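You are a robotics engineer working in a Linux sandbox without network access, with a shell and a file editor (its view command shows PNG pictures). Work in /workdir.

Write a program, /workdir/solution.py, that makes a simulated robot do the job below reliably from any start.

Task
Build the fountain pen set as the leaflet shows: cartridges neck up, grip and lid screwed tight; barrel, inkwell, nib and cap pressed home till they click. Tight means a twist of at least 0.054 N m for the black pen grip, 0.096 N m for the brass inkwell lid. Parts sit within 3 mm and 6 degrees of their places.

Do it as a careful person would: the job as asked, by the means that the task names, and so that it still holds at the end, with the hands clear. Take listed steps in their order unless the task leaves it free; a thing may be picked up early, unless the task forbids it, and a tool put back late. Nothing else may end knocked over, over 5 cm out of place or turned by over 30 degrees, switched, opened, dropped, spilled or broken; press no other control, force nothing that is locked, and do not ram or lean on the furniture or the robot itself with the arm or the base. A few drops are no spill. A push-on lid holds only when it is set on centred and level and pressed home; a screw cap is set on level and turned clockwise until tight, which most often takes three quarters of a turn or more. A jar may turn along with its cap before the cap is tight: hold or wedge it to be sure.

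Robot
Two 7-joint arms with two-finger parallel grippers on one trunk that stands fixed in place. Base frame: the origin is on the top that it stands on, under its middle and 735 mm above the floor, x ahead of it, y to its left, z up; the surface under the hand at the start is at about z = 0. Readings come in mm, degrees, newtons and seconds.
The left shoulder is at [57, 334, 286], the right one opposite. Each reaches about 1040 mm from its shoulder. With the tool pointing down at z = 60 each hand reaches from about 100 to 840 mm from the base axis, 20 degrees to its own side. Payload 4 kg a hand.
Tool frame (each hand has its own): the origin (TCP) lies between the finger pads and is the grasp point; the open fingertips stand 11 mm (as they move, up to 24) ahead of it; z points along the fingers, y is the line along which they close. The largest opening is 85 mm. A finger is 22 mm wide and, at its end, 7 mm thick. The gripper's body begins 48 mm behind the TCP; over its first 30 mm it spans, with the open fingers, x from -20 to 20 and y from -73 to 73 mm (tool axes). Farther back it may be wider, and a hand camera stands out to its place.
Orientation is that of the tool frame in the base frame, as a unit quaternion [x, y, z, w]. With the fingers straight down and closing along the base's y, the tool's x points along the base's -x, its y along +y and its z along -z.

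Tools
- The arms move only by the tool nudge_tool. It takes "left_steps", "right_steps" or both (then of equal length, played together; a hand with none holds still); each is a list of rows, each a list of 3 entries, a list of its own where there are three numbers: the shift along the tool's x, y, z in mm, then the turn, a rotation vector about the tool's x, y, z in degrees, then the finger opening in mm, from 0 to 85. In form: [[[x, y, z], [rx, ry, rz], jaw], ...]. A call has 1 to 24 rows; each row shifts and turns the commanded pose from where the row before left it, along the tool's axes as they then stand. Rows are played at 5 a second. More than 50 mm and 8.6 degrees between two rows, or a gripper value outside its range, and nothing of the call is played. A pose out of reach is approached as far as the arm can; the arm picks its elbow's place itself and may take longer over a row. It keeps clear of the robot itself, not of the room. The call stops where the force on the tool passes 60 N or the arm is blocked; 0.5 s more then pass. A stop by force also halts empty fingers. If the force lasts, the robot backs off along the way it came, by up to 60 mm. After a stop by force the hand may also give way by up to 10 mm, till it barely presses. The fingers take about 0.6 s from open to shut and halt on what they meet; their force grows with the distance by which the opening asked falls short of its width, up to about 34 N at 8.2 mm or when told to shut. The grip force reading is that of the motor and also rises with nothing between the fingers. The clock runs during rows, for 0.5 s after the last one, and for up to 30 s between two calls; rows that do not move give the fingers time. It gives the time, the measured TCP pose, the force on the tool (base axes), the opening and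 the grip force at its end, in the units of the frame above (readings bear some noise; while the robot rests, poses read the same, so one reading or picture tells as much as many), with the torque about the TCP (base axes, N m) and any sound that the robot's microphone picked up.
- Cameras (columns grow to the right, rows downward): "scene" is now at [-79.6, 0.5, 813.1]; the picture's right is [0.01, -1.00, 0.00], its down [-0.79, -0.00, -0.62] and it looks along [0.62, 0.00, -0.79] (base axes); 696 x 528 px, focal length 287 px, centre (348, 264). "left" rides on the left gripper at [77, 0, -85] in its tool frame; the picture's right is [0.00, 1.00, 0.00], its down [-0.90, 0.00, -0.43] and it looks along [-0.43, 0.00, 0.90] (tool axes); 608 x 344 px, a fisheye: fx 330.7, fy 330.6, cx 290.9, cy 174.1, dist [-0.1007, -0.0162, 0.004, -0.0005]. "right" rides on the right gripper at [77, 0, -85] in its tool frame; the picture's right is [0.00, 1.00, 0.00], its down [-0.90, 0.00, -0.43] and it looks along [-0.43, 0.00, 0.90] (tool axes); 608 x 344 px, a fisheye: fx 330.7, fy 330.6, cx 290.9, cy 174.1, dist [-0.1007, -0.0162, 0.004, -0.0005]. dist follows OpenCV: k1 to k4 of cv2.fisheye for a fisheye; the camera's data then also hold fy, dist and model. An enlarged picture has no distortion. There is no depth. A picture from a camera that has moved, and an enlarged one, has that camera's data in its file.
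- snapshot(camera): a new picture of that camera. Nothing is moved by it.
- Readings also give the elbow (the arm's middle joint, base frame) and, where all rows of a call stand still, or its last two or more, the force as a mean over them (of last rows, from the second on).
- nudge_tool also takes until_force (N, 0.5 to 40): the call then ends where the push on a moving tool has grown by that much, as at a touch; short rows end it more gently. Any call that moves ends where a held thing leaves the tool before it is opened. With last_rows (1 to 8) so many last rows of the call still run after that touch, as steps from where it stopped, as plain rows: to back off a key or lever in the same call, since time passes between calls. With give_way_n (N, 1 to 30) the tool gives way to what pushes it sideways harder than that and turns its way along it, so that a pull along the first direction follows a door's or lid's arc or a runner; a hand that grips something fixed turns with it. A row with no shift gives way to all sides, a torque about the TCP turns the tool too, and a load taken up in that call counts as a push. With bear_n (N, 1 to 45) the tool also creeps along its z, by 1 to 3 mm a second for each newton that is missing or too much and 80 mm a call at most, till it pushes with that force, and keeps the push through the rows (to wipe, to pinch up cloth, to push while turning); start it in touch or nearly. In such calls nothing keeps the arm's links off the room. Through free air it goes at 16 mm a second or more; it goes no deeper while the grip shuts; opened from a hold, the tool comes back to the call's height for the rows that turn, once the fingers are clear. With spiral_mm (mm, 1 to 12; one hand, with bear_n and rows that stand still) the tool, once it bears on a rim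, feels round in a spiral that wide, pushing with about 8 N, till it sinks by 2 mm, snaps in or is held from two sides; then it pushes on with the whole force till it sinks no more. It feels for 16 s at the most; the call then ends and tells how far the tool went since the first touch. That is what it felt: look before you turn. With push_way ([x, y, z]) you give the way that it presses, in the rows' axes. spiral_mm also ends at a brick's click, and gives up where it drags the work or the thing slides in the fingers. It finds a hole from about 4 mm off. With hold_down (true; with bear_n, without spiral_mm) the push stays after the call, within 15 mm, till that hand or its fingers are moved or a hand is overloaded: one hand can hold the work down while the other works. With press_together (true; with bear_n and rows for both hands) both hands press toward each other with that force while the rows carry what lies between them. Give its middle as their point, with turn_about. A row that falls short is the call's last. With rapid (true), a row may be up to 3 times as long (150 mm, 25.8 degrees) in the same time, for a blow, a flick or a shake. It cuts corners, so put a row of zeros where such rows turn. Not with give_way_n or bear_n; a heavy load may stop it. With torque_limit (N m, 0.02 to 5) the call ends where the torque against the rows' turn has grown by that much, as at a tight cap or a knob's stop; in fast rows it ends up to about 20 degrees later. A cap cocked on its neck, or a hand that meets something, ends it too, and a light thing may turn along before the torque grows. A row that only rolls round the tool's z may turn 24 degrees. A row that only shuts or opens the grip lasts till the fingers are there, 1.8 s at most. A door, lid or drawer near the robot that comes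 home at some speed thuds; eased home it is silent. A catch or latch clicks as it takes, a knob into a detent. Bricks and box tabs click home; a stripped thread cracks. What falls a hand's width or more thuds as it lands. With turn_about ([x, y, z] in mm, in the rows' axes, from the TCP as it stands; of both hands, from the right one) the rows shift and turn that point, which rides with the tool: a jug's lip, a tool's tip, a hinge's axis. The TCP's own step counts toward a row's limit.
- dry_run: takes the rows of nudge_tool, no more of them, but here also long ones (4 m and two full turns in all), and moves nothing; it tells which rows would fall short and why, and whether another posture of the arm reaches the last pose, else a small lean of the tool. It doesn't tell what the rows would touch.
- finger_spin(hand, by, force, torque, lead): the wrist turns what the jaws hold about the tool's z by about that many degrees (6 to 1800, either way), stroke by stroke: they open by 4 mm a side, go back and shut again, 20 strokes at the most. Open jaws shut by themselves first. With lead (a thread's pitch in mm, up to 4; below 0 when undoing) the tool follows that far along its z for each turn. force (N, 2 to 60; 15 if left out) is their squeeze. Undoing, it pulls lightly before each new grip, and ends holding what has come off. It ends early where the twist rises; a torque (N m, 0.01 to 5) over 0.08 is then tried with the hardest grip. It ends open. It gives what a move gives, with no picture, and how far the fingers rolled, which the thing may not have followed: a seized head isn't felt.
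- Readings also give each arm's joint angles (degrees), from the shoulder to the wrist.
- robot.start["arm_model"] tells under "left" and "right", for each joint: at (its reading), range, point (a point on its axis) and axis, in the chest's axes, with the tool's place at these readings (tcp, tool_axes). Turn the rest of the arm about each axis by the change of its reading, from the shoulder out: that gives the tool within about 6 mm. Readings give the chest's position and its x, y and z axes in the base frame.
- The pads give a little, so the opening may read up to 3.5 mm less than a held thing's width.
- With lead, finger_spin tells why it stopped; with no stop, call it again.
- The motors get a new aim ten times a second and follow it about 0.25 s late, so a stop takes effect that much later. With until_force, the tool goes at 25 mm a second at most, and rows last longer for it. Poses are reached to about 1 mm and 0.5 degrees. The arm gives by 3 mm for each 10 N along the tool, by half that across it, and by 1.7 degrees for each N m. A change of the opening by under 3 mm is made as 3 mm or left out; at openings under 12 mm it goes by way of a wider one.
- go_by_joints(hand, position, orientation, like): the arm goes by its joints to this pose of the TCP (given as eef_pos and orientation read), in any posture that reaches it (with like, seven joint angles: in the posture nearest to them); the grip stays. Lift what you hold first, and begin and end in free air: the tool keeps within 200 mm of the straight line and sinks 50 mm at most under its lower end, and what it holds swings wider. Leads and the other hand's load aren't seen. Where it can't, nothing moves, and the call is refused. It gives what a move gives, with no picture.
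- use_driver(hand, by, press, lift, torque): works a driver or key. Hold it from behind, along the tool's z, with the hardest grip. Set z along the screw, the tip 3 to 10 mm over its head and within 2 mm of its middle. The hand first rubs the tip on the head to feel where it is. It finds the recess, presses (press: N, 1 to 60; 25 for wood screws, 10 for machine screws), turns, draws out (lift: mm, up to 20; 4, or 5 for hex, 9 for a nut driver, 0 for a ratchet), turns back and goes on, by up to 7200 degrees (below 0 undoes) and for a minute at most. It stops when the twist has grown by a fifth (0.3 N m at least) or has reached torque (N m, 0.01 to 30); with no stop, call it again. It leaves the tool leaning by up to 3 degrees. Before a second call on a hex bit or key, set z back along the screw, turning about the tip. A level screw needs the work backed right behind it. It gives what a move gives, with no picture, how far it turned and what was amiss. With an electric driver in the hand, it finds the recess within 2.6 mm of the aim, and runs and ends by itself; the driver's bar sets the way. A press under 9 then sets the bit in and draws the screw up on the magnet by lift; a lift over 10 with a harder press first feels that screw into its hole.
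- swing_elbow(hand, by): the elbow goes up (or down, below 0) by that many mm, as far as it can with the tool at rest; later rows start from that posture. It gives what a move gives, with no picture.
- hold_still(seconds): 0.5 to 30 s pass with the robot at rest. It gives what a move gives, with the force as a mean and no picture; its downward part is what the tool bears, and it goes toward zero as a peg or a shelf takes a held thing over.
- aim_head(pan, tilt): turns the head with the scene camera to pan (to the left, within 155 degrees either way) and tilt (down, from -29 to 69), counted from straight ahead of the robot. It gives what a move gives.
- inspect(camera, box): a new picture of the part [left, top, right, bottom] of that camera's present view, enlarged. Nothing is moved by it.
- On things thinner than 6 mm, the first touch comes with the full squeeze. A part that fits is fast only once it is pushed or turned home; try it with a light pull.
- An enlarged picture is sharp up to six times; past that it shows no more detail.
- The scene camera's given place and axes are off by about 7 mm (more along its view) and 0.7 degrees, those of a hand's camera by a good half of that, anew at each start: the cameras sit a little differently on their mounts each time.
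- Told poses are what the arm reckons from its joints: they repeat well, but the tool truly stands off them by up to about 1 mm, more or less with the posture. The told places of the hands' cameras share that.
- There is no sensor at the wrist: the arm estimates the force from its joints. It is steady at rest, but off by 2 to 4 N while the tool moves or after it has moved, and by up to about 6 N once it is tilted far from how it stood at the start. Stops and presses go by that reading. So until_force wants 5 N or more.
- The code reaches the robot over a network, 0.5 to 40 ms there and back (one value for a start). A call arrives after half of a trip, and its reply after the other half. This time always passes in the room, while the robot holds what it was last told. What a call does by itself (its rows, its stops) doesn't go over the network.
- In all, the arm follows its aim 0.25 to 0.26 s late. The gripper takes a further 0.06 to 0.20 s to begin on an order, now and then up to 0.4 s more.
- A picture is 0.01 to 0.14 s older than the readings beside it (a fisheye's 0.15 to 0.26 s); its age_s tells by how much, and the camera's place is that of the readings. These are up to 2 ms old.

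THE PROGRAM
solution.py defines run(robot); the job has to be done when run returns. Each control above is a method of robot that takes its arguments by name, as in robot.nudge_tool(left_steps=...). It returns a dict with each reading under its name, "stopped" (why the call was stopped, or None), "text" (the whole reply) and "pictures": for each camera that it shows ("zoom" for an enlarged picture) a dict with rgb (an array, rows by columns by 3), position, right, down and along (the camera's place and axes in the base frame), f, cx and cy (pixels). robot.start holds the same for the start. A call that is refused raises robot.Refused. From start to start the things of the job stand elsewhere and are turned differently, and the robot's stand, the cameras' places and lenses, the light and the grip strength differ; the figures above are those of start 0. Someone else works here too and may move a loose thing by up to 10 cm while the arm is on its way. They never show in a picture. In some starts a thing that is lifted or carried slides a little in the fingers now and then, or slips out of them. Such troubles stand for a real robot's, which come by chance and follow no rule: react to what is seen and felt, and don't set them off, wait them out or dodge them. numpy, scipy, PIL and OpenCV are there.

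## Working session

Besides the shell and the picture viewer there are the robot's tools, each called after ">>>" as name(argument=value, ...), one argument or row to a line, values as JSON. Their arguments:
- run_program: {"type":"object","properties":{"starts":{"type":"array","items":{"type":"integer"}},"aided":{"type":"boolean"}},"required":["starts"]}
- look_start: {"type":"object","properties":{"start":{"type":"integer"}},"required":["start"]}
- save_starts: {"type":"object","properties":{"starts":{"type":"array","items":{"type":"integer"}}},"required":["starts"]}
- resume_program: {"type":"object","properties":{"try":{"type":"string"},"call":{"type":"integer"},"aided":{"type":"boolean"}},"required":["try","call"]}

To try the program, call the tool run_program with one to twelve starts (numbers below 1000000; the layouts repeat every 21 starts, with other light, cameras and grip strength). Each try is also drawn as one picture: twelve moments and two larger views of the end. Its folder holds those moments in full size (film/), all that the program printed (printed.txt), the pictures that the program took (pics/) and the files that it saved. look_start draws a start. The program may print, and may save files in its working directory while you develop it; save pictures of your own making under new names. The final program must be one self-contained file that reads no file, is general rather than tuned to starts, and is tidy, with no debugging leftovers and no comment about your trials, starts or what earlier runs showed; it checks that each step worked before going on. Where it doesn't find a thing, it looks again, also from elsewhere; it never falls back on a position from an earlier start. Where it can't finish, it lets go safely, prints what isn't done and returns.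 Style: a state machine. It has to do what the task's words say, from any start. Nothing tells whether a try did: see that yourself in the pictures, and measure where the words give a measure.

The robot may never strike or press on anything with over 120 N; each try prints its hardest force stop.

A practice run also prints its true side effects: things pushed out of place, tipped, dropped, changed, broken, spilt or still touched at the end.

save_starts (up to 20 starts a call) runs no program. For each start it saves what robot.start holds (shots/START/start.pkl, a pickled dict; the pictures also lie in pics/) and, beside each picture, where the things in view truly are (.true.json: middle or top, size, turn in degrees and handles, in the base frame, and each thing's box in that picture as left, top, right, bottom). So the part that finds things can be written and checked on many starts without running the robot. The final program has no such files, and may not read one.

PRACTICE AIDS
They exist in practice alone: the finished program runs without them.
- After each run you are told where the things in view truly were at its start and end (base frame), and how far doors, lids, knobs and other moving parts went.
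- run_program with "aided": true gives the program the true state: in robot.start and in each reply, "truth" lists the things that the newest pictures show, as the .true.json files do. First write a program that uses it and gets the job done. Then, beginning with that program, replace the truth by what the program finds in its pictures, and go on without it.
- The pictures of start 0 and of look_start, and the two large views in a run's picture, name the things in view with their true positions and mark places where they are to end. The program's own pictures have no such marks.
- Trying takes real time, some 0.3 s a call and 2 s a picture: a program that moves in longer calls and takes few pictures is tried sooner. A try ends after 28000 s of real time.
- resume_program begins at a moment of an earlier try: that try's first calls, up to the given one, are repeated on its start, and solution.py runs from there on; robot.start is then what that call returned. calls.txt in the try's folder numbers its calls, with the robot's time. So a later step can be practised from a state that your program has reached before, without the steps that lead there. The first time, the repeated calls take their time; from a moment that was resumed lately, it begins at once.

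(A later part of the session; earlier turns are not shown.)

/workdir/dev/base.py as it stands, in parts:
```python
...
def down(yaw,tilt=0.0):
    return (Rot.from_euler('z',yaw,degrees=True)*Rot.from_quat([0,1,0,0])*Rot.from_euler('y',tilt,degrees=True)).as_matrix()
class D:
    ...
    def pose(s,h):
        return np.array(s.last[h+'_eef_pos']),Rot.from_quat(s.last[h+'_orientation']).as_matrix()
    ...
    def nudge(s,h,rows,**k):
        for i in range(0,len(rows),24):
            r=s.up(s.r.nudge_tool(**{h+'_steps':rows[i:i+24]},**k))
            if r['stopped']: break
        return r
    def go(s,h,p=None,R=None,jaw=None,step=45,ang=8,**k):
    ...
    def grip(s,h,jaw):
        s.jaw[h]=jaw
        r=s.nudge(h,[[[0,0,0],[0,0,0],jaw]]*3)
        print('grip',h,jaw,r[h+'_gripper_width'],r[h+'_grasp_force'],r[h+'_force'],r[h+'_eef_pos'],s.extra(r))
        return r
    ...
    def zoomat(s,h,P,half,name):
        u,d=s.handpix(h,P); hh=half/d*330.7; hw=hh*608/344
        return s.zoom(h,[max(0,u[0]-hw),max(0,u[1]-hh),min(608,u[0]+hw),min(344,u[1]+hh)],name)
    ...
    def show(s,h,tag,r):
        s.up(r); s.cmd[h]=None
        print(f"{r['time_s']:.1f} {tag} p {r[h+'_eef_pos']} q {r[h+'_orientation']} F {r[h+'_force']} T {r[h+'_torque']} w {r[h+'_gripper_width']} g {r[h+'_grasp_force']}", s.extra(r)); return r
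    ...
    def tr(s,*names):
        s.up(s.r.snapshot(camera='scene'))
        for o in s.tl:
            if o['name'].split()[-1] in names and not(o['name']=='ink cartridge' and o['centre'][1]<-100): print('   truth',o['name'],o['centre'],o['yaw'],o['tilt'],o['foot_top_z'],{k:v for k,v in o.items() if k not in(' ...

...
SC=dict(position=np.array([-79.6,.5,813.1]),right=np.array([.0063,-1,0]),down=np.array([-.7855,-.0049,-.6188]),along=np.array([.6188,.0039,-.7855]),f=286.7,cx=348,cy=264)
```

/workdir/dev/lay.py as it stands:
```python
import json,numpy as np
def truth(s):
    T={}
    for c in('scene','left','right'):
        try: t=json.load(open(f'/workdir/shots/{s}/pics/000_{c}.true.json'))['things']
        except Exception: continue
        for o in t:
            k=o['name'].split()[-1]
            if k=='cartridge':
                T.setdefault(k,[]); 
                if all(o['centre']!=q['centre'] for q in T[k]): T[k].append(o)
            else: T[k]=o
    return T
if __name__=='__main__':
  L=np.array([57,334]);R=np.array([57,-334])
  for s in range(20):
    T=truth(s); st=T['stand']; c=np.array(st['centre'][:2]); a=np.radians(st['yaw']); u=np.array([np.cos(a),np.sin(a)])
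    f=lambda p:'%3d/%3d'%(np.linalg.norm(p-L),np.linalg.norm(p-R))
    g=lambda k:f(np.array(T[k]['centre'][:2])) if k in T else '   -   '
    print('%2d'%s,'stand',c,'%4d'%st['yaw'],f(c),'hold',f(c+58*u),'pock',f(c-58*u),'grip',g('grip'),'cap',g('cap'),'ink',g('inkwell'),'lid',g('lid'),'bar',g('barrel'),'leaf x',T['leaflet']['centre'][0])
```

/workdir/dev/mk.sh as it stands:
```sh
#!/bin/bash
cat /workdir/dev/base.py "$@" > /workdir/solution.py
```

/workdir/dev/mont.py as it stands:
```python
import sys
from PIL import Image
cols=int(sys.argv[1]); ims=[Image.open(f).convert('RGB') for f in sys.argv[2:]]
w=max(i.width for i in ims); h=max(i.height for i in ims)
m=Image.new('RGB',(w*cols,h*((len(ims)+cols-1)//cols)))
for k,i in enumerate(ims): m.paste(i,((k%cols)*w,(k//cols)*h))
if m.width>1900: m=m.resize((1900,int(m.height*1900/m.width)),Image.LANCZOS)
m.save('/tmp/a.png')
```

>>> resume_program(
  try="014_start0",
  call=208,
  aided=true,
)

```text
start 0: the program ran to its end; ended at 454 s after 86 calls; force stops 0; side effects: none; picture: runs/020_start0/film.png
truly, at the start (base frame, mm): green marble stand middle [243.0, 188.0, 33.0], turned -93.0 degrees; ink cartridge middle [223.0, -162.0, 46.0], turned -91.0 degrees; ink cartridge middle [222.0, -207.0, 46.0], turned -91.0 degrees; ink cartridge middle [221.0, -252.0, 46.0], turned -91.0 degrees; six-sided pen barrel middle [368.0, 62.0, 44.0], turned -91.0 degrees; black pen grip middle [407.0, -123.0, 16.0], turned -137.0 degrees; gold pen nib middle [371.0, 172.0, 30.0], turned -91.0 degrees; peach pen cap middle [280.0, 328.0, 17.0], turned -146.0 degrees; blue inkwell middle [275.0, -131.0, 29.0], turned 139.0 degrees; brass inkwell lid middle [368.0, -333.0, 16.0], turned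 -166.0 degrees; pen set leaflet middle [578.0, -19.0, 133.0], turned -90.0 degrees; cream craft board middle [297.0, -6.0, 12.0], turned -91.0 degrees
truly, at the end (base frame, mm): green marble stand middle [244.0, 188.0, 33.0], turned -93.0 degrees; ink cartridge middle [222.0, -207.0, 46.0], turned -91.0 degrees; ink cartridge middle [221.0, -252.0, 46.0], turned -91.0 degrees; six-sided pen barrel middle [244.0, 188.0, 66.0], turned -93.0 degrees; peach pen cap middle [244.0, 188.0, 133.0], turned 135.0 degrees; blue inkwell middle [275.0, -131.0, 29.0], turned 139.0 degrees; brass inkwell lid middle [368.0, -333.0, 16.0], turned -34.0 degrees; cream craft board middle [297.0, -6.0, 12.0], turned -91.0 degrees; orange t-shirt middle [211.0, 587.0, 38.0], its own corners (two of the hem, then the upper outer ends) [[138.0, 587.0, 1.0], [210.0, 601.0, 1.0], [264.0, 494.0, 1.0], [162.0, 672.0, 1.0]], the middle of its top edge [290.0, 578.0, 7.0], 19% lying open; pen set leaflet middle [578.0, -19.0, 133.0], turned -90.0 degrees
 -0.9, -1.0] T [0.13, 0.33, 0.08] w 48.4 g 0.1 fingers rolled: 60.0 | strokes: 1
   truth brass inkwell lid [369.0, -333.0, 16.0] 73.0 0 [9.0, 22.0] {}
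grip right 45 45.5 0.0 [1.5, -1.0, -1.0] [368.4, -333.1, 34.7] 
372.1 spin 60 {'lead': 0} dt 6.3 p [367.6, -333.6, 35.0] q [0.966, 0.258, 0.001, 0.0] F [1.3, -1.8, 0.1] T [0.21, 0.28, -0.08] w 48.4 g 0.1 fingers rolled: 60.0 | strokes: 1
   truth brass inkwell lid [369.0, -334.0, 16.0] 13.0 0 [9.0, 22.0] {}
grip right 45 45.5 0.1 [1.3, -1.8, 0.0] [367.6, -333.6, 35.0] 
381.7 spin 60 {'torque': 0.14} dt 6.3 p [369.0, -333.7, 34.5] q [0.965, 0.26, 0.001, -0.001] F [-0.2, -1.7, -1.5] T [0.33, 0.05, 0.04] w 48.4 g 0.1 fingers rolled: 60.0 | strokes: 1
   truth brass inkwell lid [369.0, -334.0, 16.0] -48.0 0 [9.0, 22.0] {}
grip right 45 45.5 0.0 [-0.1, -1.7, -1.5] [369.0, -333.7, 34.4] 
389.7 spin 6 {'torque': 0.07} dt 4.8 p [367.8, -332.9, 35.4] q [0.744, 0.668, -0.002, 0.0] F [1.9, -0.9, 1.9] T [0.13, 0.39, -0.18] w 48.4 g 0.2 fingers rolled: 6.0 | strokes: 1
   truth brass inkwell lid [368.0, -334.0, 16.0] -54.0 0 [9.0, 22.0] {}
grip right 45 45.5 0.1 [1.9, -0.9, 1.9] [367.8, -332.9, 35.3] 
396.7 spin 20 {'torque': 0.07} dt 5.1 p [368.1, -333.2, 35.2] q [0.819, 0.574, -0.002, 0.0] F [0.7, -1.1, 0.2] T [0.11, 0.31, -0.02] w 48.0 g 0.0 fingers rolled: 20.0 | strokes: 1
   truth brass inkwell lid [368.0, -335.0, 16.0] -74.0 0 [9.0, 22.0] {}
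grip right 45 45.1 0.0 [0.7, -1.1, 0.2] [368.1, -333.2, 35.2] 
404.0 spin 20 {'force': 60, 'torque': 0.14, 'lead': 1} dt 5.1 p [368.4, -332.7, 35.3] q [0.818, 0.575, 0.003, 0.002] F [-0.7, -0.5, -0.3] T [0.08, 0.04, -0.08] w 48.4 g 0.1 fingers rolled: 20.0 | strokes: 1
   truth brass inkwell lid [368.0, -334.0, 16.0] -94.0 0 [9.0, 22.0] {}
grip right 45 45.5 0.1 [-0.7, -0.4, -0.2] [368.4, -332.7, 35.2] 
412.5 spin -60 {} dt 6.3 p [367.2, -332.1, 34.5] q [0.259, 0.966, 0.001, -0.003] F [1.2, -0.9, -0.8] T [0.06, 0.21, -0.07] w 48.0 g 0.0 fingers rolled: -60.0 | strokes: 1
   truth brass inkwell lid [368.0, -333.0, 16.0] -34.0 0 [9.0, 22.0] {}
grip right 45 45.1 0.2 [1.2, -0.8, -0.8] [367.2, -332.1, 34.5] 
rest [-0.12, -0.12, -0.12, -0.12, -0.13, -0.13, -0.13, -0.13, -0.13, -0.12]
turn 8 [-0.06, -0.07, -0.09, -0.06, -0.07, -0.02, 0.0, 0.01, -0.05, 0.0]
turn 8 [0.0, -0.01, -0.18, 0.0, -0.11, -0.04, -0.02, 0.04, -0.11, -0.05]
turn 2 [-0.11, -0.06, -0.05, -0.08, -0.09, -0.07, -0.08, -0.04, -0.02, -0.04]
turn -8 [-0.14, 0.04, -0.04, -0.04, -0.05, -0.06, -0.14, -0.03, -0.15, -0.06]
```

```bash
cd /workdir && grep -v "^grip" runs/020_start0/printed.txt | sed -E 's/ q \[[^]]*\]//; s/ T \[[^]]*\]//' | cut -c1-260
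```

```text
353.1 spin 60 {} dt 6.3 p [368.5, -333.1, 34.9] F [0.6, -1.3, 1.5] w 48.4 g 0.0 fingers rolled: 60.0 | strokes: 1
   truth brass inkwell lid [368.0, -333.0, 16.0] 133.0 0 [9.0, 22.0] {}
362.6 spin 60 {'lead': 2} dt 6.3 p [368.4, -333.1, 34.8] F [1.5, -0.9, -1.0] w 48.4 g 0.1 fingers rolled: 60.0 | strokes: 1
   truth brass inkwell lid [369.0, -333.0, 16.0] 73.0 0 [9.0, 22.0] {}
372.1 spin 60 {'lead': 0} dt 6.3 p [367.6, -333.6, 35.0] F [1.3, -1.8, 0.1] w 48.4 g 0.1 fingers rolled: 60.0 | strokes: 1
   truth brass inkwell lid [369.0, -334.0, 16.0] 13.0 0 [9.0, 22.0] {}
381.7 spin 60 {'torque': 0.14} dt 6.3 p [369.0, -333.7, 34.5] F [-0.2, -1.7, -1.5] w 48.4 g 0.1 fingers rolled: 60.0 | strokes: 1
   truth brass inkwell lid [369.0, -334.0, 16.0] -48.0 0 [9.0, 22.0] {}
389.7 spin 6 {'torque': 0.07} dt 4.8 p [367.8, -332.9, 35.4] F [1.9, -0.9, 1.9] w 48.4 g 0.2 fingers rolled: 6.0 | strokes: 1
   truth brass inkwell lid [368.0, -334.0, 16.0] -54.0 0 [9.0, 22.0] {}
396.7 spin 20 {'torque': 0.07} dt 5.1 p [368.1, -333.2, 35.2] F [0.7, -1.1, 0.2] w 48.0 g 0.0 fingers rolled: 20.0 | strokes: 1
   truth brass inkwell lid [368.0, -335.0, 16.0] -74.0 0 [9.0, 22.0] {}
404.0 spin 20 {'force': 60, 'torque': 0.14, 'lead': 1} dt 5.1 p [368.4, -332.7, 35.3] F [-0.7, -0.5, -0.3] w 48.4 g 0.1 fingers rolled: 20.0 | strokes: 1
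   truth brass inkwell lid [368.0, -334.0, 16.0] -94.0 0 [9.0, 22.0] {}
412.5 spin -60 {} dt 6.3 p [367.2, -332.1, 34.5] F [1.2, -0.9, -0.8] w 48.0 g 0.0 fingers rolled: -60.0 | strokes: 1
   truth brass inkwell lid [368.0, -333.0, 16.0] -34.0 0 [9.0, 22.0] {}
rest [-0.12, -0.12, -0.12, -0.12, -0.13, -0.13, -0.13, -0.13, -0.13, -0.12]
turn 8 [-0.06, -0.07, -0.09, -0.06, -0.07, -0.02, 0.0, 0.01, -0.05, 0.0]
turn 8 [0.0, -0.01, -0.18, 0.0, -0.11, -0.04, -0.02, 0.04, -0.11, -0.05]
turn 2 [-0.11, -0.06, -0.05, -0.08, -0.09, -0.07, -0.08, -0.04, -0.02, -0.04]
turn -8 [-0.14, 0.04, -0.04, -0.04, -0.05, -0.06, -0.14, -0.03, -0.15, -0.06]
```

```bash
cd /workdir
cat > dev/e18.py <<'E'
def run(robot):
    d=D(robot); d.sc=SC; d.jaw['left']=0; d.jaw['right']=0
    h='left'; S=np.array([243.7,188,0])
    d.grip(h,24); d.go(h,S+[0,0,150],down(90)); z=137
    for i,j in enumerate((10,10,10,10,10,10,8,0)):
        y=d.last['left_joint angles'][6]
        r=d.nudge(h,[[[0,0,0],[0,0,-(y+130)/12],20]]*12); d.jaw[h]=20
        p,R=d.pose(h); yaw=np.degrees(np.arctan2(-R[1,0],-R[0,0])); d.go(h,S+[0,0,z],down(yaw)); d.grip(h,j)
        n=12 if i<5 else 2
        r=d.nudge(h,[[[0,0,20/360.],[0,0,20],j]]*n); d.show(h,'stroke %d q7 %s'%(i,r['left_joint angles'][6]),r)
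        t=[robot.hold_still(seconds=.5)['left_torque'][2] for k in range(2)]
        r=d.grip(h,20); t+=[r['left_torque'][2],robot.hold_still(seconds=.5)['left_torque'][2]]
        print('   TWIST',t); d.tr('grip','barrel'); z=d.truth['grip']['foot_top_z'][0]+40
    p,R=d.pose(h); yaw=np.degrees(np.arctan2(-R[1,0],-R[0,0])); y=-92.9+90+60*round((yaw+2.9)/60)
    d.grip(h,26); d.go(h,S+[0,0,z],down(y)); d.go(h,S+[0,0,112],down(y),step=5,until_force=6); d.grip(h,0); d.tr('grip','barrel'); d.zoomat(h,S+[0,0,100],18,'a0'); d.grip(h,26); d.tr('grip','barrel','stand')
E
dev/mk.sh dev/e18.py
```

```text
(no output)
```

>>> resume_program(
  try="010_start0",
  call=105,
  aided=true,
)

```text
start 0: the program ran to its end; ended at 244 s after 82 calls; force stops 0; side effects: none; picture: runs/021_start0/film.png
truly, at the start (base frame, mm): green marble stand middle [243.0, 188.0, 33.0], turned -93.0 degrees; ink cartridge middle [223.0, -162.0, 46.0], turned -91.0 degrees; ink cartridge middle [222.0, -207.0, 46.0], turned -91.0 degrees; ink cartridge middle [221.0, -252.0, 46.0], turned -91.0 degrees; six-sided pen barrel middle [368.0, 62.0, 44.0], turned -91.0 degrees; black pen grip middle [407.0, -123.0, 16.0], turned -137.0 degrees; gold pen nib middle [371.0, 172.0, 30.0], turned -91.0 degrees; peach pen cap middle [280.0, 328.0, 17.0], turned -146.0 degrees; blue inkwell middle [275.0, -131.0, 29.0], turned 139.0 degrees; brass inkwell lid middle [368.0, -333.0, 16.0], turned -166.0 degrees; pen set leaflet middle [578.0, -19.0, 133.0], turned -90.0 degrees; cream craft board middle [297.0, -6.0, 12.0], turned -91.0 degrees
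truly, at the end (base frame, mm): green marble stand middle [244.0, 188.0, 33.0], turned -93.0 degrees; ink cartridge middle [244.0, 188.0, 78.0], turned -96.0 degrees; ink cartridge middle [222.0, -207.0, 46.0], turned -91.0 degrees; ink cartridge middle [221.0, -252.0, 46.0], turned -91.0 degrees; six-sided pen barrel middle [244.0, 188.0, 66.0], turned -98.0 degrees; black pen grip middle [244.0, 188.0, 112.0], turned 87.0 degrees; gold pen nib middle [371.0, 172.0, 30.0], turned -91.0 degrees; peach pen cap middle [275.0, 325.0, 17.0], turned -146.0 degrees; blue inkwell middle [275.0, -131.0, 29.0], turned 139.0 degrees; brass inkwell lid middle [368.0, -333.0, 16.0], turned -166.0 degrees; cream craft board middle [297.0, -6.0, 12.0], turned -91.0 degrees; pen set leaflet middle [578.0, -19.0, 133.0], turned -90.0 degrees; orange t-shirt middle [211.0, 587.0, 38.0], its own corners (two of the hem, then the upper outer ends) [[138.0, 587.0, 1.0], [210.0, 601.0, 1.0], [264.0, 494.0, 1.0], [162.0, 672.0, 1.0]], the middle of its top edge [290.0, 578.0, 7.0], 19% lying open
k pen grip [245.0, 188.0, 112.0] -150.0 1 [94.0, 130.0] {}
grip left 10 12.1 20.1 [1.5, -0.8, -0.1] [243.7, 187.3, 133.6] 
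200.4 stroke 4 q7 110.7 p [244.9, 187.9, 134.0] q [0.326, 0.946, 0.0, -0.001] F [0.0, 1.1, 2.4] T [-0.05, 0.15, 0.14] w 11.7 g 20.0 
grip left 20 20.0 0.1 [0.5, 0.9, 0.0] [243.8, 187.6, 133.2] 
   TWIST [0.1, 0.08, 0.01, 0.01]
   truth six-sided pen barrel [244.0, 188.0, 66.0] -98.0 0 [31.0, 101.0] {}
   truth black pen grip [244.0, 188.0, 112.0] 86.0 0 [94.0, 129.0] {}
grip left 10 11.7 15.8 [1.7, 0.5, 1.3] [243.8, 187.8, 134.1] 
211.5 stroke 5 q7 -27.7 p [244.3, 187.8, 134.1] q [0.989, -0.15, 0.003, -0.002] F [0.4, -0.3, -0.3] T [-0.05, 0.19, 0.04] w 12.1 g 20.0 
grip left 20 20.5 0.1 [0.1, -0.1, 0.0] [244.2, 187.8, 134.0] 
   TWIST [0.01, 0.01, -0.01, 0.0]
   truth six-sided pen barrel [244.0, 188.0, 66.0] -98.0 0 [31.0, 101.0] {}
   truth black pen grip [244.0, 188.0, 112.0] 86.0 0 [94.0, 129.0] {}
grip left 8 11.7 19.6 [1.1, 1.7, 2.0] [243.5, 188.1, 134.5] 
222.0 stroke 6 q7 -93.4 p [243.6, 188.0, 134.3] q [0.924, 0.382, 0.001, 0.0] F [2.4, 1.4, -0.1] T [-0.25, 0.69, -0.09] w 12.1 g 20.4 
grip left 20 20.5 0.0 [2.2, 0.9, -0.4] [243.5, 187.9, 133.6] 
   TWIST [-0.13, -0.12, -0.15, -0.15]
   truth six-sided pen barrel [244.0, 188.0, 66.0] -98.0 0 [31.0, 101.0] {}
   truth black pen grip [244.0, 188.0, 112.0] 87.0 0 [94.0, 129.0] {}
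grip left 0 11.7 33.6 [-0.4, -0.1, 0.9] [243.5, 187.9, 133.9] 
232.3 stroke 7 q7 -101.6 p [243.6, 188.3, 134.1] q [0.935, 0.354, 0.001, 0.001] F [0.0, 0.0, -0.7] T [0.05, 0.04, 0.04] w 12.1 g 33.8 
grip left 20 20.0 0.0 [-0.2, 0.0, -0.7] [243.5, 188.3, 134.1] 
   TWIST [-0.03, -0.01, -0.06, -0.06]
   truth six-sided pen barrel [244.0, 188.0, 66.0] -99.0 0 [31.0, 101.0] {}
   truth black pen grip [244.0, 188.0, 112.0] 86.0 0 [94.0, 129.0] {}
grip left 26 26.0 0.1 [-0.2, -0.1, -0.6] [243.5, 188.3, 134.1] 
240.4 go left [243.7 188.  112. ] err [0.1 0.1 0.7] [-0.05 -0.16  0.03] F [0.7, 1.1, 1.7] T [-0.47, 0.12, -0.25] w 26.0 g 0.1 
grip left 0 15.6 33.6 [0.6, 1.1, 1.7] [243.8, 188.2, 112.6] 
   truth six-sided pen barrel [244.0, 188.0, 66.0] -98.0 0 [31.0, 101.0] {}
   truth black pen grip [244.0, 188.0, 112.0] 86.0 0 [94.0, 129.0] {}
grip left 26 25.5 0.0 [0.6, 1.1, 1.6] [243.8, 188.1, 112.6] 
   truth green marble stand [244.0, 188.0, 33.0] -93.0 0 [9.0, 57.0] {}
   truth six-sided pen barrel [244.0, 188.0, 66.0] -98.0 0 [31.0, 101.0] {}
   truth black pen grip [244.0, 188.0, 112.0] 87.0 0 [94.0, 129.0] {}
```

```bash
cd /workdir && cat runs/021_start0/printed.txt | sed -E 's/ q \[[^]]*\]//' | cut -c1-200
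```

```text
grip left 24 23.5 0.1 [-0.8, -0.6, 1.2] [244.4, 192.8, 148.3] 
grip left 10 12.1 15.4 [0.7, 1.7, 1.0] [243.3, 188.3, 136.8] 
145.4 stroke 0 q7 62.3 p [244.2, 188.1, 136.3] F [0.7, 2.8, 5.8] T [-0.27, 0.39, -0.14] w 12.1 g 19.3 
grip left 20 20.5 0.1 [1.2, 1.0, 1.6] [243.4, 187.5, 135.5] 
   TWIST [-0.15, -0.15, -0.15, -0.15]
   truth six-sided pen barrel [244.0, 188.0, 66.0] -93.0 0 [31.0, 101.0] {}
   truth black pen grip [244.0, 188.0, 114.0] -148.0 0 [96.0, 131.0] {}
grip left 10 12.1 15.0 [0.8, 0.2, 0.2] [243.7, 188.6, 136.3] 
158.6 stroke 1 q7 102.2 p [244.1, 188.5, 135.8] F [2.7, 2.5, 4.6] T [-0.2, 0.18, 0.02] w 12.1 g 19.2 
grip left 20 20.5 0.0 [1.5, 1.5, 2.5] [244.1, 188.3, 134.6] 
   TWIST [0.02, 0.02, 0.05, 0.05]
   truth six-sided pen barrel [244.0, 188.0, 66.0] -93.0 0 [31.0, 101.0] {}
   truth black pen grip [244.0, 188.0, 113.0] -29.0 0 [96.0, 131.0] {}
grip left 10 12.1 15.2 [-0.2, 0.7, 0.5] [243.5, 188.2, 135.8] 
172.3 stroke 2 q7 114.3 p [243.7, 188.1, 135.4] F [0.1, 0.3, 3.9] T [0.03, 0.26, 0.06] w 12.1 g 19.8 
grip left 20 20.5 0.0 [0.9, 0.1, 0.4] [243.7, 188.0, 135.4] 
   TWIST [0.06, 0.06, 0.03, 0.03]
   truth six-sided pen barrel [244.0, 188.0, 66.0] -93.0 0 [31.0, 101.0] {}
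   truth black pen grip [244.0, 188.0, 113.0] 91.0 0 [95.0, 130.0] {}
grip left 10 12.1 15.0 [-0.5, 1.8, -0.2] [244.1, 188.3, 134.7] 
186.2 stroke 3 q7 111.0 p [244.3, 188.6, 134.2] F [0.3, 3.6, 0.9] T [-0.22, 0.19, -0.11] w 12.1 g 19.8 
grip left 20 20.5 0.1 [0.9, 1.8, 0.8] [244.2, 188.7, 133.9] 
   TWIST [-0.12, -0.12, -0.12, -0.12]
   truth six-sided pen barrel [244.0, 188.0, 66.0] -93.0 1 [31.0, 101.0] {}
   truth black pen grip [245.0, 188.0, 112.0] -150.0 1 [94.0, 130.0] {}
grip left 10 12.1 20.1 [1.5, -0.8, -0.1] [243.7, 187.3, 133.6] 
200.4 stroke 4 q7 110.7 p [244.9, 187.9, 134.0] F [0.0, 1.1, 2.4] T [-0.05, 0.15, 0.14] w 11.7 g 20.0 
grip left 20 20.0 0.1 [0.5, 0.9, 0.0] [243.8, 187.6, 133.2] 
   TWIST [0.1, 0.08, 0.01, 0.01]
   truth six-sided pen barrel [244.0, 188.0, 66.0] -98.0 0 [31.0, 101.0] {}
   truth black pen grip [244.0, 188.0, 112.0] 86.0 0 [94.0, 129.0] {}
grip left 10 11.7 15.8 [1.7, 0.5, 1.3] [243.8, 187.8, 134.1] 
211.5 stroke 5 q7 -27.7 p [244.3, 187.8, 134.1] F [0.4, -0.3, -0.3] T [-0.05, 0.19, 0.04] w 12.1 g 20.0 
grip left 20 20.5 0.1 [0.1, -0.1, 0.0] [244.2, 187.8, 134.0] 
   TWIST [0.01, 0.01, -0.01, 0.0]
   truth six-sided pen barrel [244.0, 188.0, 66.0] -98.0 0 [31.0, 101.0] {}
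   truth black pen grip [244.0, 188.0, 112.0] 86.0 0 [94.0, 129.0] {}
grip left 8 11.7 19.6 [1.1, 1.7, 2.0] [243.5, 188.1, 134.5] 
222.0 stroke 6 q7 -93.4 p [243.6, 188.0, 134.3] F [2.4, 1.4, -0.1] T [-0.25, 0.69, -0.09] w 12.1 g 20.4 
grip left 20 20.5 0.0 [2.2, 0.9, -0.4] [243.5, 187.9, 133.6] 
   TWIST [-0.13, -0.12, -0.15, -0.15]
   truth six-sided pen barrel [244.0, 188.0, 66.0] -98.0 0 [31.0, 101.0] {}
   truth black pen grip [244.0, 188.0, 112.0] 87.0 0 [94.0, 129.0] {}
grip left 0 11.7 33.6 [-0.4, -0.1, 0.9] [243.5, 187.9, 133.9] 
232.3 stroke 7 q7 -101.6 p [243.6, 188.3, 134.1] F [0.0, 0.0, -0.7] T [0.05, 0.04, 0.04] w 12.1 g 33.8 
grip left 20 20.0 0.0 [-0.2, 0.0, -0.7] [243.5, 188.3, 134.1] 
   TWIST [-0.03, -0.01, -0.06, -0.06]
   truth six-sided pen barrel [244.0, 188.0, 66.0] -99.0 0 [31.0, 101.0] {}
   truth black pen grip [244.0, 188.0, 112.0] 86.0 0 [94.0, 129.0] {}
grip left 26 26.0 0.1 [-0.2, -0.1, -0.6] [243.5, 188.3, 134.1] 
240.4 go left [243.7 188.  112. ] err [0.1 0.1 0.7] [-0.05 -0.16  0.03] F [0.7, 1.1, 1.7] T [-0.47, 0.12, -0.25] w 26.0 g 0.1 
grip left 0 15.6 33.6 [0.6, 1.1, 1.7] [243.8, 188.2, 112.6] 
   truth six-sided pen barrel [244.0, 188.0, 66.0] -98.0 0 [31.0, 101.0] {}
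   truth black pen grip [244.0, 188.0, 112.0] 86.0 0 [94.0, 129.0] {}
grip left 26 25.5 0.0 [0.6, 1.1, 1.6] [243.8, 188.1, 112.6] 
   truth green marble stand [244.0, 188.0, 33.0] -93.0 0 [9.0, 57.0] {}
   truth six-sided pen barrel [244.0, 188.0, 66.0] -98.0 0 [31.0, 101.0] {}
   truth black pen grip [244.0, 188.0, 112.0] 87.0 0 [94.0, 129.0] {}
```

```bash
cd /workdir
tail -1 runs/021_start0/calls.txt
cat > dev/e19.py <<'E'
def run(robot):
    d=D(robot); d.sc=SC; d.jaw['left']=26; d.jaw['right']=45
    h='left'; S=np.array([243.7,188,0])
    d.grip(h,0)
    for i in range(5):
        r=d.nudge(h,[[[0,0,0],[0,0,-1],0]]*2); d.show(h,'back %d'%(2*i+2),r); d.tr('grip','barrel')
    d.grip(h,26); d.tr('grip','barrel'); d.go(h,S+[0,0,135])
    for t in (0.07,0.07,0.06,0.075):
        tt=d.last['time_s']; r=robot.finger_spin(hand=h,by=20,force=25,torque=t); d.show(h,'spin %s dt %.1f'%(t,r['time_s']-tt),r); d.tr('grip','barrel')
    h='right'; c=np.array([368,-333,0.])
    d.go(h,c+[0,0,120],down(-90)); d.go(h,c+[0,0,70])
    for by,kw in((80,{}),(100,{}),(110,{}),(200,{}),(400,dict(lead=2))):
        d.grip(h,45); d.go(h,c+[0,0,35],down(-90)); t=d.last['time_s']
        r=robot.finger_spin(hand=h,by=by,**kw); d.show(h,'spin %s %s dt %.1f'%(by,kw,r['time_s']-t),r); d.tr('lid')
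E
dev/mk.sh dev/e19.py
```

```text
187 244.1 s snapshot
```

>>> resume_program(
  try="021_start0",
  call=187,
  aided=true,
)

```text
start 0: the program ran to its end; ended at 397 s after 44 calls; force stops 0; side effects: none; picture: runs/022_start0/film.png
truly, at the start (base frame, mm): green marble stand middle [243.0, 188.0, 33.0], turned -93.0 degrees; ink cartridge middle [223.0, -162.0, 46.0], turned -91.0 degrees; ink cartridge middle [222.0, -207.0, 46.0], turned -91.0 degrees; ink cartridge middle [221.0, -252.0, 46.0], turned -91.0 degrees; six-sided pen barrel middle [368.0, 62.0, 44.0], turned -91.0 degrees; black pen grip middle [407.0, -123.0, 16.0], turned -137.0 degrees; gold pen nib middle [371.0, 172.0, 30.0], turned -91.0 degrees; peach pen cap middle [280.0, 328.0, 17.0], turned -146.0 degrees; blue inkwell middle [275.0, -131.0, 29.0], turned 139.0 degrees; brass inkwell lid middle [368.0, -333.0, 16.0], turned -166.0 degrees; pen set leaflet middle [578.0, -19.0, 133.0], turned -90.0 degrees; cream craft board middle [297.0, -6.0, 12.0], turned -91.0 degrees
truly, at the end (base frame, mm): green marble stand middle [244.0, 188.0, 33.0], turned -93.0 degrees; ink cartridge middle [222.0, -207.0, 46.0], turned -91.0 degrees; ink cartridge middle [221.0, -252.0, 46.0], turned -91.0 degrees; six-sided pen barrel middle [244.0, 188.0, 66.0], turned -97.0 degrees; black pen grip middle [244.0, 188.0, 112.0], turned 90.0 degrees; gold pen nib middle [371.0, 172.0, 30.0], turned -91.0 degrees; peach pen cap middle [275.0, 325.0, 17.0], turned -146.0 degrees; blue inkwell middle [275.0, -131.0, 29.0], turned 139.0 degrees; brass inkwell lid middle [365.0, -334.0, 16.0], turned 25.0 degrees; cream craft board middle [297.0, -6.0,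 12.0], turned -91.0 degrees; pen set leaflet middle [578.0, -19.0, 133.0], turned -90.0 degrees; orange t-shirt middle [211.0, 587.0, 38.0], its own corners (two of the hem, then the upper outer ends) [[138.0, 587.0, 1.0], [210.0, 601.0, 1.0], [264.0, 494.0, 1.0], [162.0, 672.0, 1.0]], the middle of its top edge [290.0, 578.0, 7.0], 19% lying open
 F [1.0, 0.7, 2.3] T [-0.32, 0.21, -0.13] w 19.1 g 0.0 fingers rolled: 2.0 | strokes: 2 | stopped: the twist at the wrist rose to the torque asked for
   truth six-sided pen barrel [244.0, 188.0, 66.0] -98.0 0 [31.0, 101.0] {}
   truth black pen grip [244.0, 188.0, 112.0] 90.0 0 [94.0, 129.0] {}
297.4 spin 0.075 dt 11.4 p [243.9, 188.3, 134.4] q [0.875, 0.484, 0.001, -0.001] F [0.3, -0.6, 1.4] T [0.09, 0.3, -0.29] w 18.7 g 0.0 fingers rolled: 2.0 | strokes: 2 | stopped: the twist at the wrist rose to the torque asked for
   truth six-sided pen barrel [244.0, 188.0, 66.0] -98.0 0 [31.0, 101.0] {}
   truth black pen grip [244.0, 188.0, 112.0] 90.0 0 [94.0, 129.0] {}
grip right 45 45.5 0.1 [0.6, -1.3, -0.2] [368.7, -333.0, 70.6] 
308.5 spin 80 {} dt 6.9 p [368.5, -333.3, 34.8] q [0.996, 0.086, 0.001, -0.001] F [0.3, -1.5, 0.7] T [0.23, 0.1, 0.01] w 48.4 g 0.0 fingers rolled: 80.0 | strokes: 2
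   truth brass inkwell lid [369.0, -333.0, 16.0] 114.0 0 [9.0, 22.0] {}
grip right 45 45.5 0.0 [0.2, -1.5, 0.6] [368.5, -333.3, 34.8] 
319.9 spin 100 {} dt 7.6 p [368.2, -333.2, 35.0] q [0.996, -0.089, -0.001, 0.003] F [-0.2, -1.3, -0.3] T [0.24, -0.01, -0.12] w 48.0 g 0.2 fingers rolled: 100.0 | strokes: 2
   truth brass inkwell lid [368.0, -334.0, 16.0] 16.0 0 [9.0, 22.0] {}
grip right 45 45.1 0.0 [-0.2, -1.3, -0.3] [368.2, -333.2, 35.0] 
332.0 spin 110 {} dt 7.8 p [368.7, -333.6, 35.3] q [0.985, -0.173, -0.001, -0.003] F [-0.3, -2.1, 0.5] T [0.26, 0.1, -0.07] w 48.4 g 0.1 fingers rolled: 110.0 | strokes: 2
   truth brass inkwell lid [368.0, -334.0, 16.0] -94.0 0 [9.0, 22.0] {}
grip right 45 45.5 0.2 [-0.4, -2.1, 0.5] [368.7, -333.6, 35.3] 
346.1 spin 200 {} dt 9.7 p [368.1, -334.2, 34.7] q [-0.575, 0.818, -0.004, 0.001] F [1.2, -2.1, -1.1] T [0.28, 0.27, -0.06] w 48.0 g 0.0 fingers rolled: 200.0 | strokes: 2
   truth brass inkwell lid [368.0, -335.0, 16.0] 69.0 0 [9.0, 22.0] {}
grip right 45 44.9 0.1 [1.2, -2.0, -1.1] [368.1, -334.2, 34.7] 
353.0 go right [ 368. -333.   35.] err [-2.2 -1.8  0.5] [-0.    0.16  3.81] F [2.3, -0.9, -0.2] T [0.15, 0.55, -0.08] w 44.9 g 0.2 right hand out of reach, approached as far as the arm can: row 21 (row 21: joint 6, 7 at its end (1 is at the shoulder); short by 2.0 mm and 4.0 degrees)
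396.5 spin 400 {'lead': 2} dt 43.5 p [365.5, -333.5, 36.1] q [-0.451, 0.893, 0.005, 0.002] F [-0.7, 0.4, 0.3] T [-0.05, 0.11, -0.05] w 47.5 g 0.0 fingers rolled: 400.0 | strokes: 4
   truth brass inkwell lid [365.0, -334.0, 16.0] 25.0 0 [9.0, 22.0] {}
```

```bash
cd /workdir && cat runs/022_start0/printed.txt | sed -E 's/ F \[[^]]*\]//' | cut -c1-250
```

```text
grip left 0 15.6 33.0 [0.7, 1.1, 1.9] [243.7, 188.1, 112.4] 
246.5 back 2 p [243.6, 188.1, 112.4] q [0.872, 0.489, 0.001, 0.0] T [-0.33, 0.1, -0.28] w 15.6 g 34.1 
   truth six-sided pen barrel [244.0, 188.0, 66.0] -96.0 0 [31.0, 101.0] {}
   truth black pen grip [244.0, 188.0, 112.0] 89.0 0 [94.0, 129.0] {}
247.4 back 4 p [243.9, 188.1, 112.4] q [0.862, 0.507, -0.002, -0.001] T [-0.18, 0.21, -0.26] w 15.2 g 33.9 
   truth six-sided pen barrel [244.0, 188.0, 66.0] -92.0 0 [31.0, 101.0] {}
   truth black pen grip [244.0, 188.0, 112.0] 93.0 0 [94.0, 129.0] {}
248.4 back 6 p [244.0, 188.1, 112.4] q [0.854, 0.52, 0.0, -0.001] T [-0.3, -0.06, -0.26] w 15.2 g 33.9 
   truth six-sided pen barrel [244.0, 188.0, 66.0] -90.0 0 [31.0, 101.0] {}
   truth black pen grip [244.0, 188.0, 112.0] 94.0 0 [94.0, 129.0] {}
249.3 back 8 p [243.9, 188.0, 112.4] q [0.845, 0.535, 0.0, -0.001] T [-0.22, 0.0, -0.34] w 15.2 g 34.0 
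   truth six-sided pen barrel [244.0, 188.0, 66.0] -88.0 0 [31.0, 101.0] {}
   truth black pen grip [244.0, 188.0, 112.0] 96.0 0 [94.0, 129.0] {}
250.2 back 10 p [243.9, 188.0, 112.4] q [0.838, 0.546, 0.0, -0.001] T [-0.22, -0.08, -0.4] w 15.2 g 33.4 
   truth six-sided pen barrel [244.0, 188.0, 66.0] -87.0 0 [31.0, 101.0] {}
   truth black pen grip [244.0, 188.0, 112.0] 98.0 0 [94.0, 129.0] {}
grip left 26 26.4 0.0 [-0.4, 0.1, 1.7] [243.9, 188.0, 112.4] 
   truth six-sided pen barrel [244.0, 188.0, 66.0] -87.0 0 [31.0, 101.0] {}
   truth black pen grip [244.0, 188.0, 112.0] 98.0 0 [94.0, 129.0] {}
263.9 spin 0.07 dt 11.4 p [243.5, 188.3, 134.7] q [0.854, 0.52, 0.001, -0.001] T [-0.11, -0.16, -0.05] w 18.7 g 0.1 fingers rolled: 2.0 | strokes: 2 | stopped: the twist at the wrist rose to the torque asked for
   truth six-sided pen barrel [243.0, 188.0, 66.0] -95.0 0 [31.0, 101.0] {}
   truth black pen grip [243.0, 188.0, 112.0] 92.0 0 [94.0, 129.0] {}
275.2 spin 0.07 dt 11.3 p [243.8, 188.3, 134.5] q [0.859, 0.512, 0.001, -0.002] T [-0.41, 0.16, -0.15] w 19.1 g 0.1 fingers rolled: 1.0 | strokes: 2 | stopped: the twist at the wrist rose to the torque asked for
   truth six-sided pen barrel [244.0, 188.0, 66.0] -97.0 0 [31.0, 101.0] {}
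   truth black pen grip [244.0, 188.0, 112.0] 91.0 0 [94.0, 129.0] {}
286.0 spin 0.06 dt 10.8 p [243.8, 188.3, 134.5] q [0.868, 0.497, 0.001, -0.001] T [-0.32, 0.21, -0.13] w 19.1 g 0.0 fingers rolled: 2.0 | strokes: 2 | stopped: the twist at the wrist rose to the torque asked for
   truth six-sided pen barrel [244.0, 188.0, 66.0] -98.0 0 [31.0, 101.0] {}
   truth black pen grip [244.0, 188.0, 112.0] 90.0 0 [94.0, 129.0] {}
297.4 spin 0.075 dt 11.4 p [243.9, 188.3, 134.4] q [0.875, 0.484, 0.001, -0.001] T [0.09, 0.3, -0.29] w 18.7 g 0.0 fingers rolled: 2.0 | strokes: 2 | stopped: the twist at the wrist rose to the torque asked for
   truth six-sided pen barrel [244.0, 188.0, 66.0] -98.0 0 [31.0, 101.0] {}
   truth black pen grip [244.0, 188.0, 112.0] 90.0 0 [94.0, 129.0] {}
grip right 45 45.5 0.1 [0.6, -1.3, -0.2] [368.7, -333.0, 70.6] 
308.5 spin 80 {} dt 6.9 p [368.5, -333.3, 34.8] q [0.996, 0.086, 0.001, -0.001] T [0.23, 0.1, 0.01] w 48.4 g 0.0 fingers rolled: 80.0 | strokes: 2
   truth brass inkwell lid [369.0, -333.0, 16.0] 114.0 0 [9.0, 22.0] {}
grip right 45 45.5 0.0 [0.2, -1.5, 0.6] [368.5, -333.3, 34.8] 
319.9 spin 100 {} dt 7.6 p [368.2, -333.2, 35.0] q [0.996, -0.089, -0.001, 0.003] T [0.24, -0.01, -0.12] w 48.0 g 0.2 fingers rolled: 100.0 | strokes: 2
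   truth brass inkwell lid [368.0, -334.0, 16.0] 16.0 0 [9.0, 22.0] {}
grip right 45 45.1 0.0 [-0.2, -1.3, -0.3] [368.2, -333.2, 35.0] 
332.0 spin 110 {} dt 7.8 p [368.7, -333.6, 35.3] q [0.985, -0.173, -0.001, -0.003] T [0.26, 0.1, -0.07] w 48.4 g 0.1 fingers rolled: 110.0 | strokes: 2
   truth brass inkwell lid [368.0, -334.0, 16.0] -94.0 0 [9.0, 22.0] {}
grip right 45 45.5 0.2 [-0.4, -2.1, 0.5] [368.7, -333.6, 35.3] 
346.1 spin 200 {} dt 9.7 p [368.1, -334.2, 34.7] q [-0.575, 0.818, -0.004, 0.001] T [0.28, 0.27, -0.06] w 48.0 g 0.0 fingers rolled: 200.0 | strokes: 2
   truth brass inkwell lid [368.0, -335.0, 16.0] 69.0 0 [9.0, 22.0] {}
grip right 45 44.9 0.1 [1.2, -2.0, -1.1] [368.1, -334.2, 34.7] 
353.0 go right [ 368. -333.   35.] err [-2.2 -1.8  0.5] [-0.    0.16  3.81] T [0.15, 0.55, -0.08] w 44.9 g 0.2 right hand out of reach, approached as far as the arm can: row 21 (row 21: joint 6, 7 at its end (1 is at the shoulder); short by 2.0 mm an
396.5 spin 400 {'lead': 2} dt 43.5 p [365.5, -333.5, 36.1] q [-0.451, 0.893, 0.005, 0.002] T [-0.05, 0.11, -0.05] w 47.5 g 0.0 fingers rolled: 400.0 | strokes: 4
   truth brass inkwell lid [365.0, -334.0, 16.0] 25.0 0 [9.0, 22.0] {}
```

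```bash
cd /workdir
python - <<'E'
import sys; sys.path.insert(0,'dev')
from lay import *
job={'stand','cartridge','barrel','grip','nib','cap','inkwell','lid','leaflet','board'}
for s in range(20):
    T=truth(s); b=T['board']; l=T['leaflet']
    print(s,'board',b['centre'][:2],b['yaw'],'leaf',l['centre'][:2],l['yaw'],[(o['name'],o['centre'],o['size']) for k,o in T.items() if k not in job])
E
python dev/mont.py 4 shots/{1,2,3,4,5,8,10,11,14,15,17,19}/pics/000_scene.png
```

```text
0 board [297.0, -6.0] -91.0 leaf [578.0, -19.0] -90.0 []
1 board [305.0, -50.0] -90.0 leaf [572.0, -50.0] -90.0 []Traceback (most recent call last):
  File "<stdin>", line 6, in <module>
KeyError: 'size'
```

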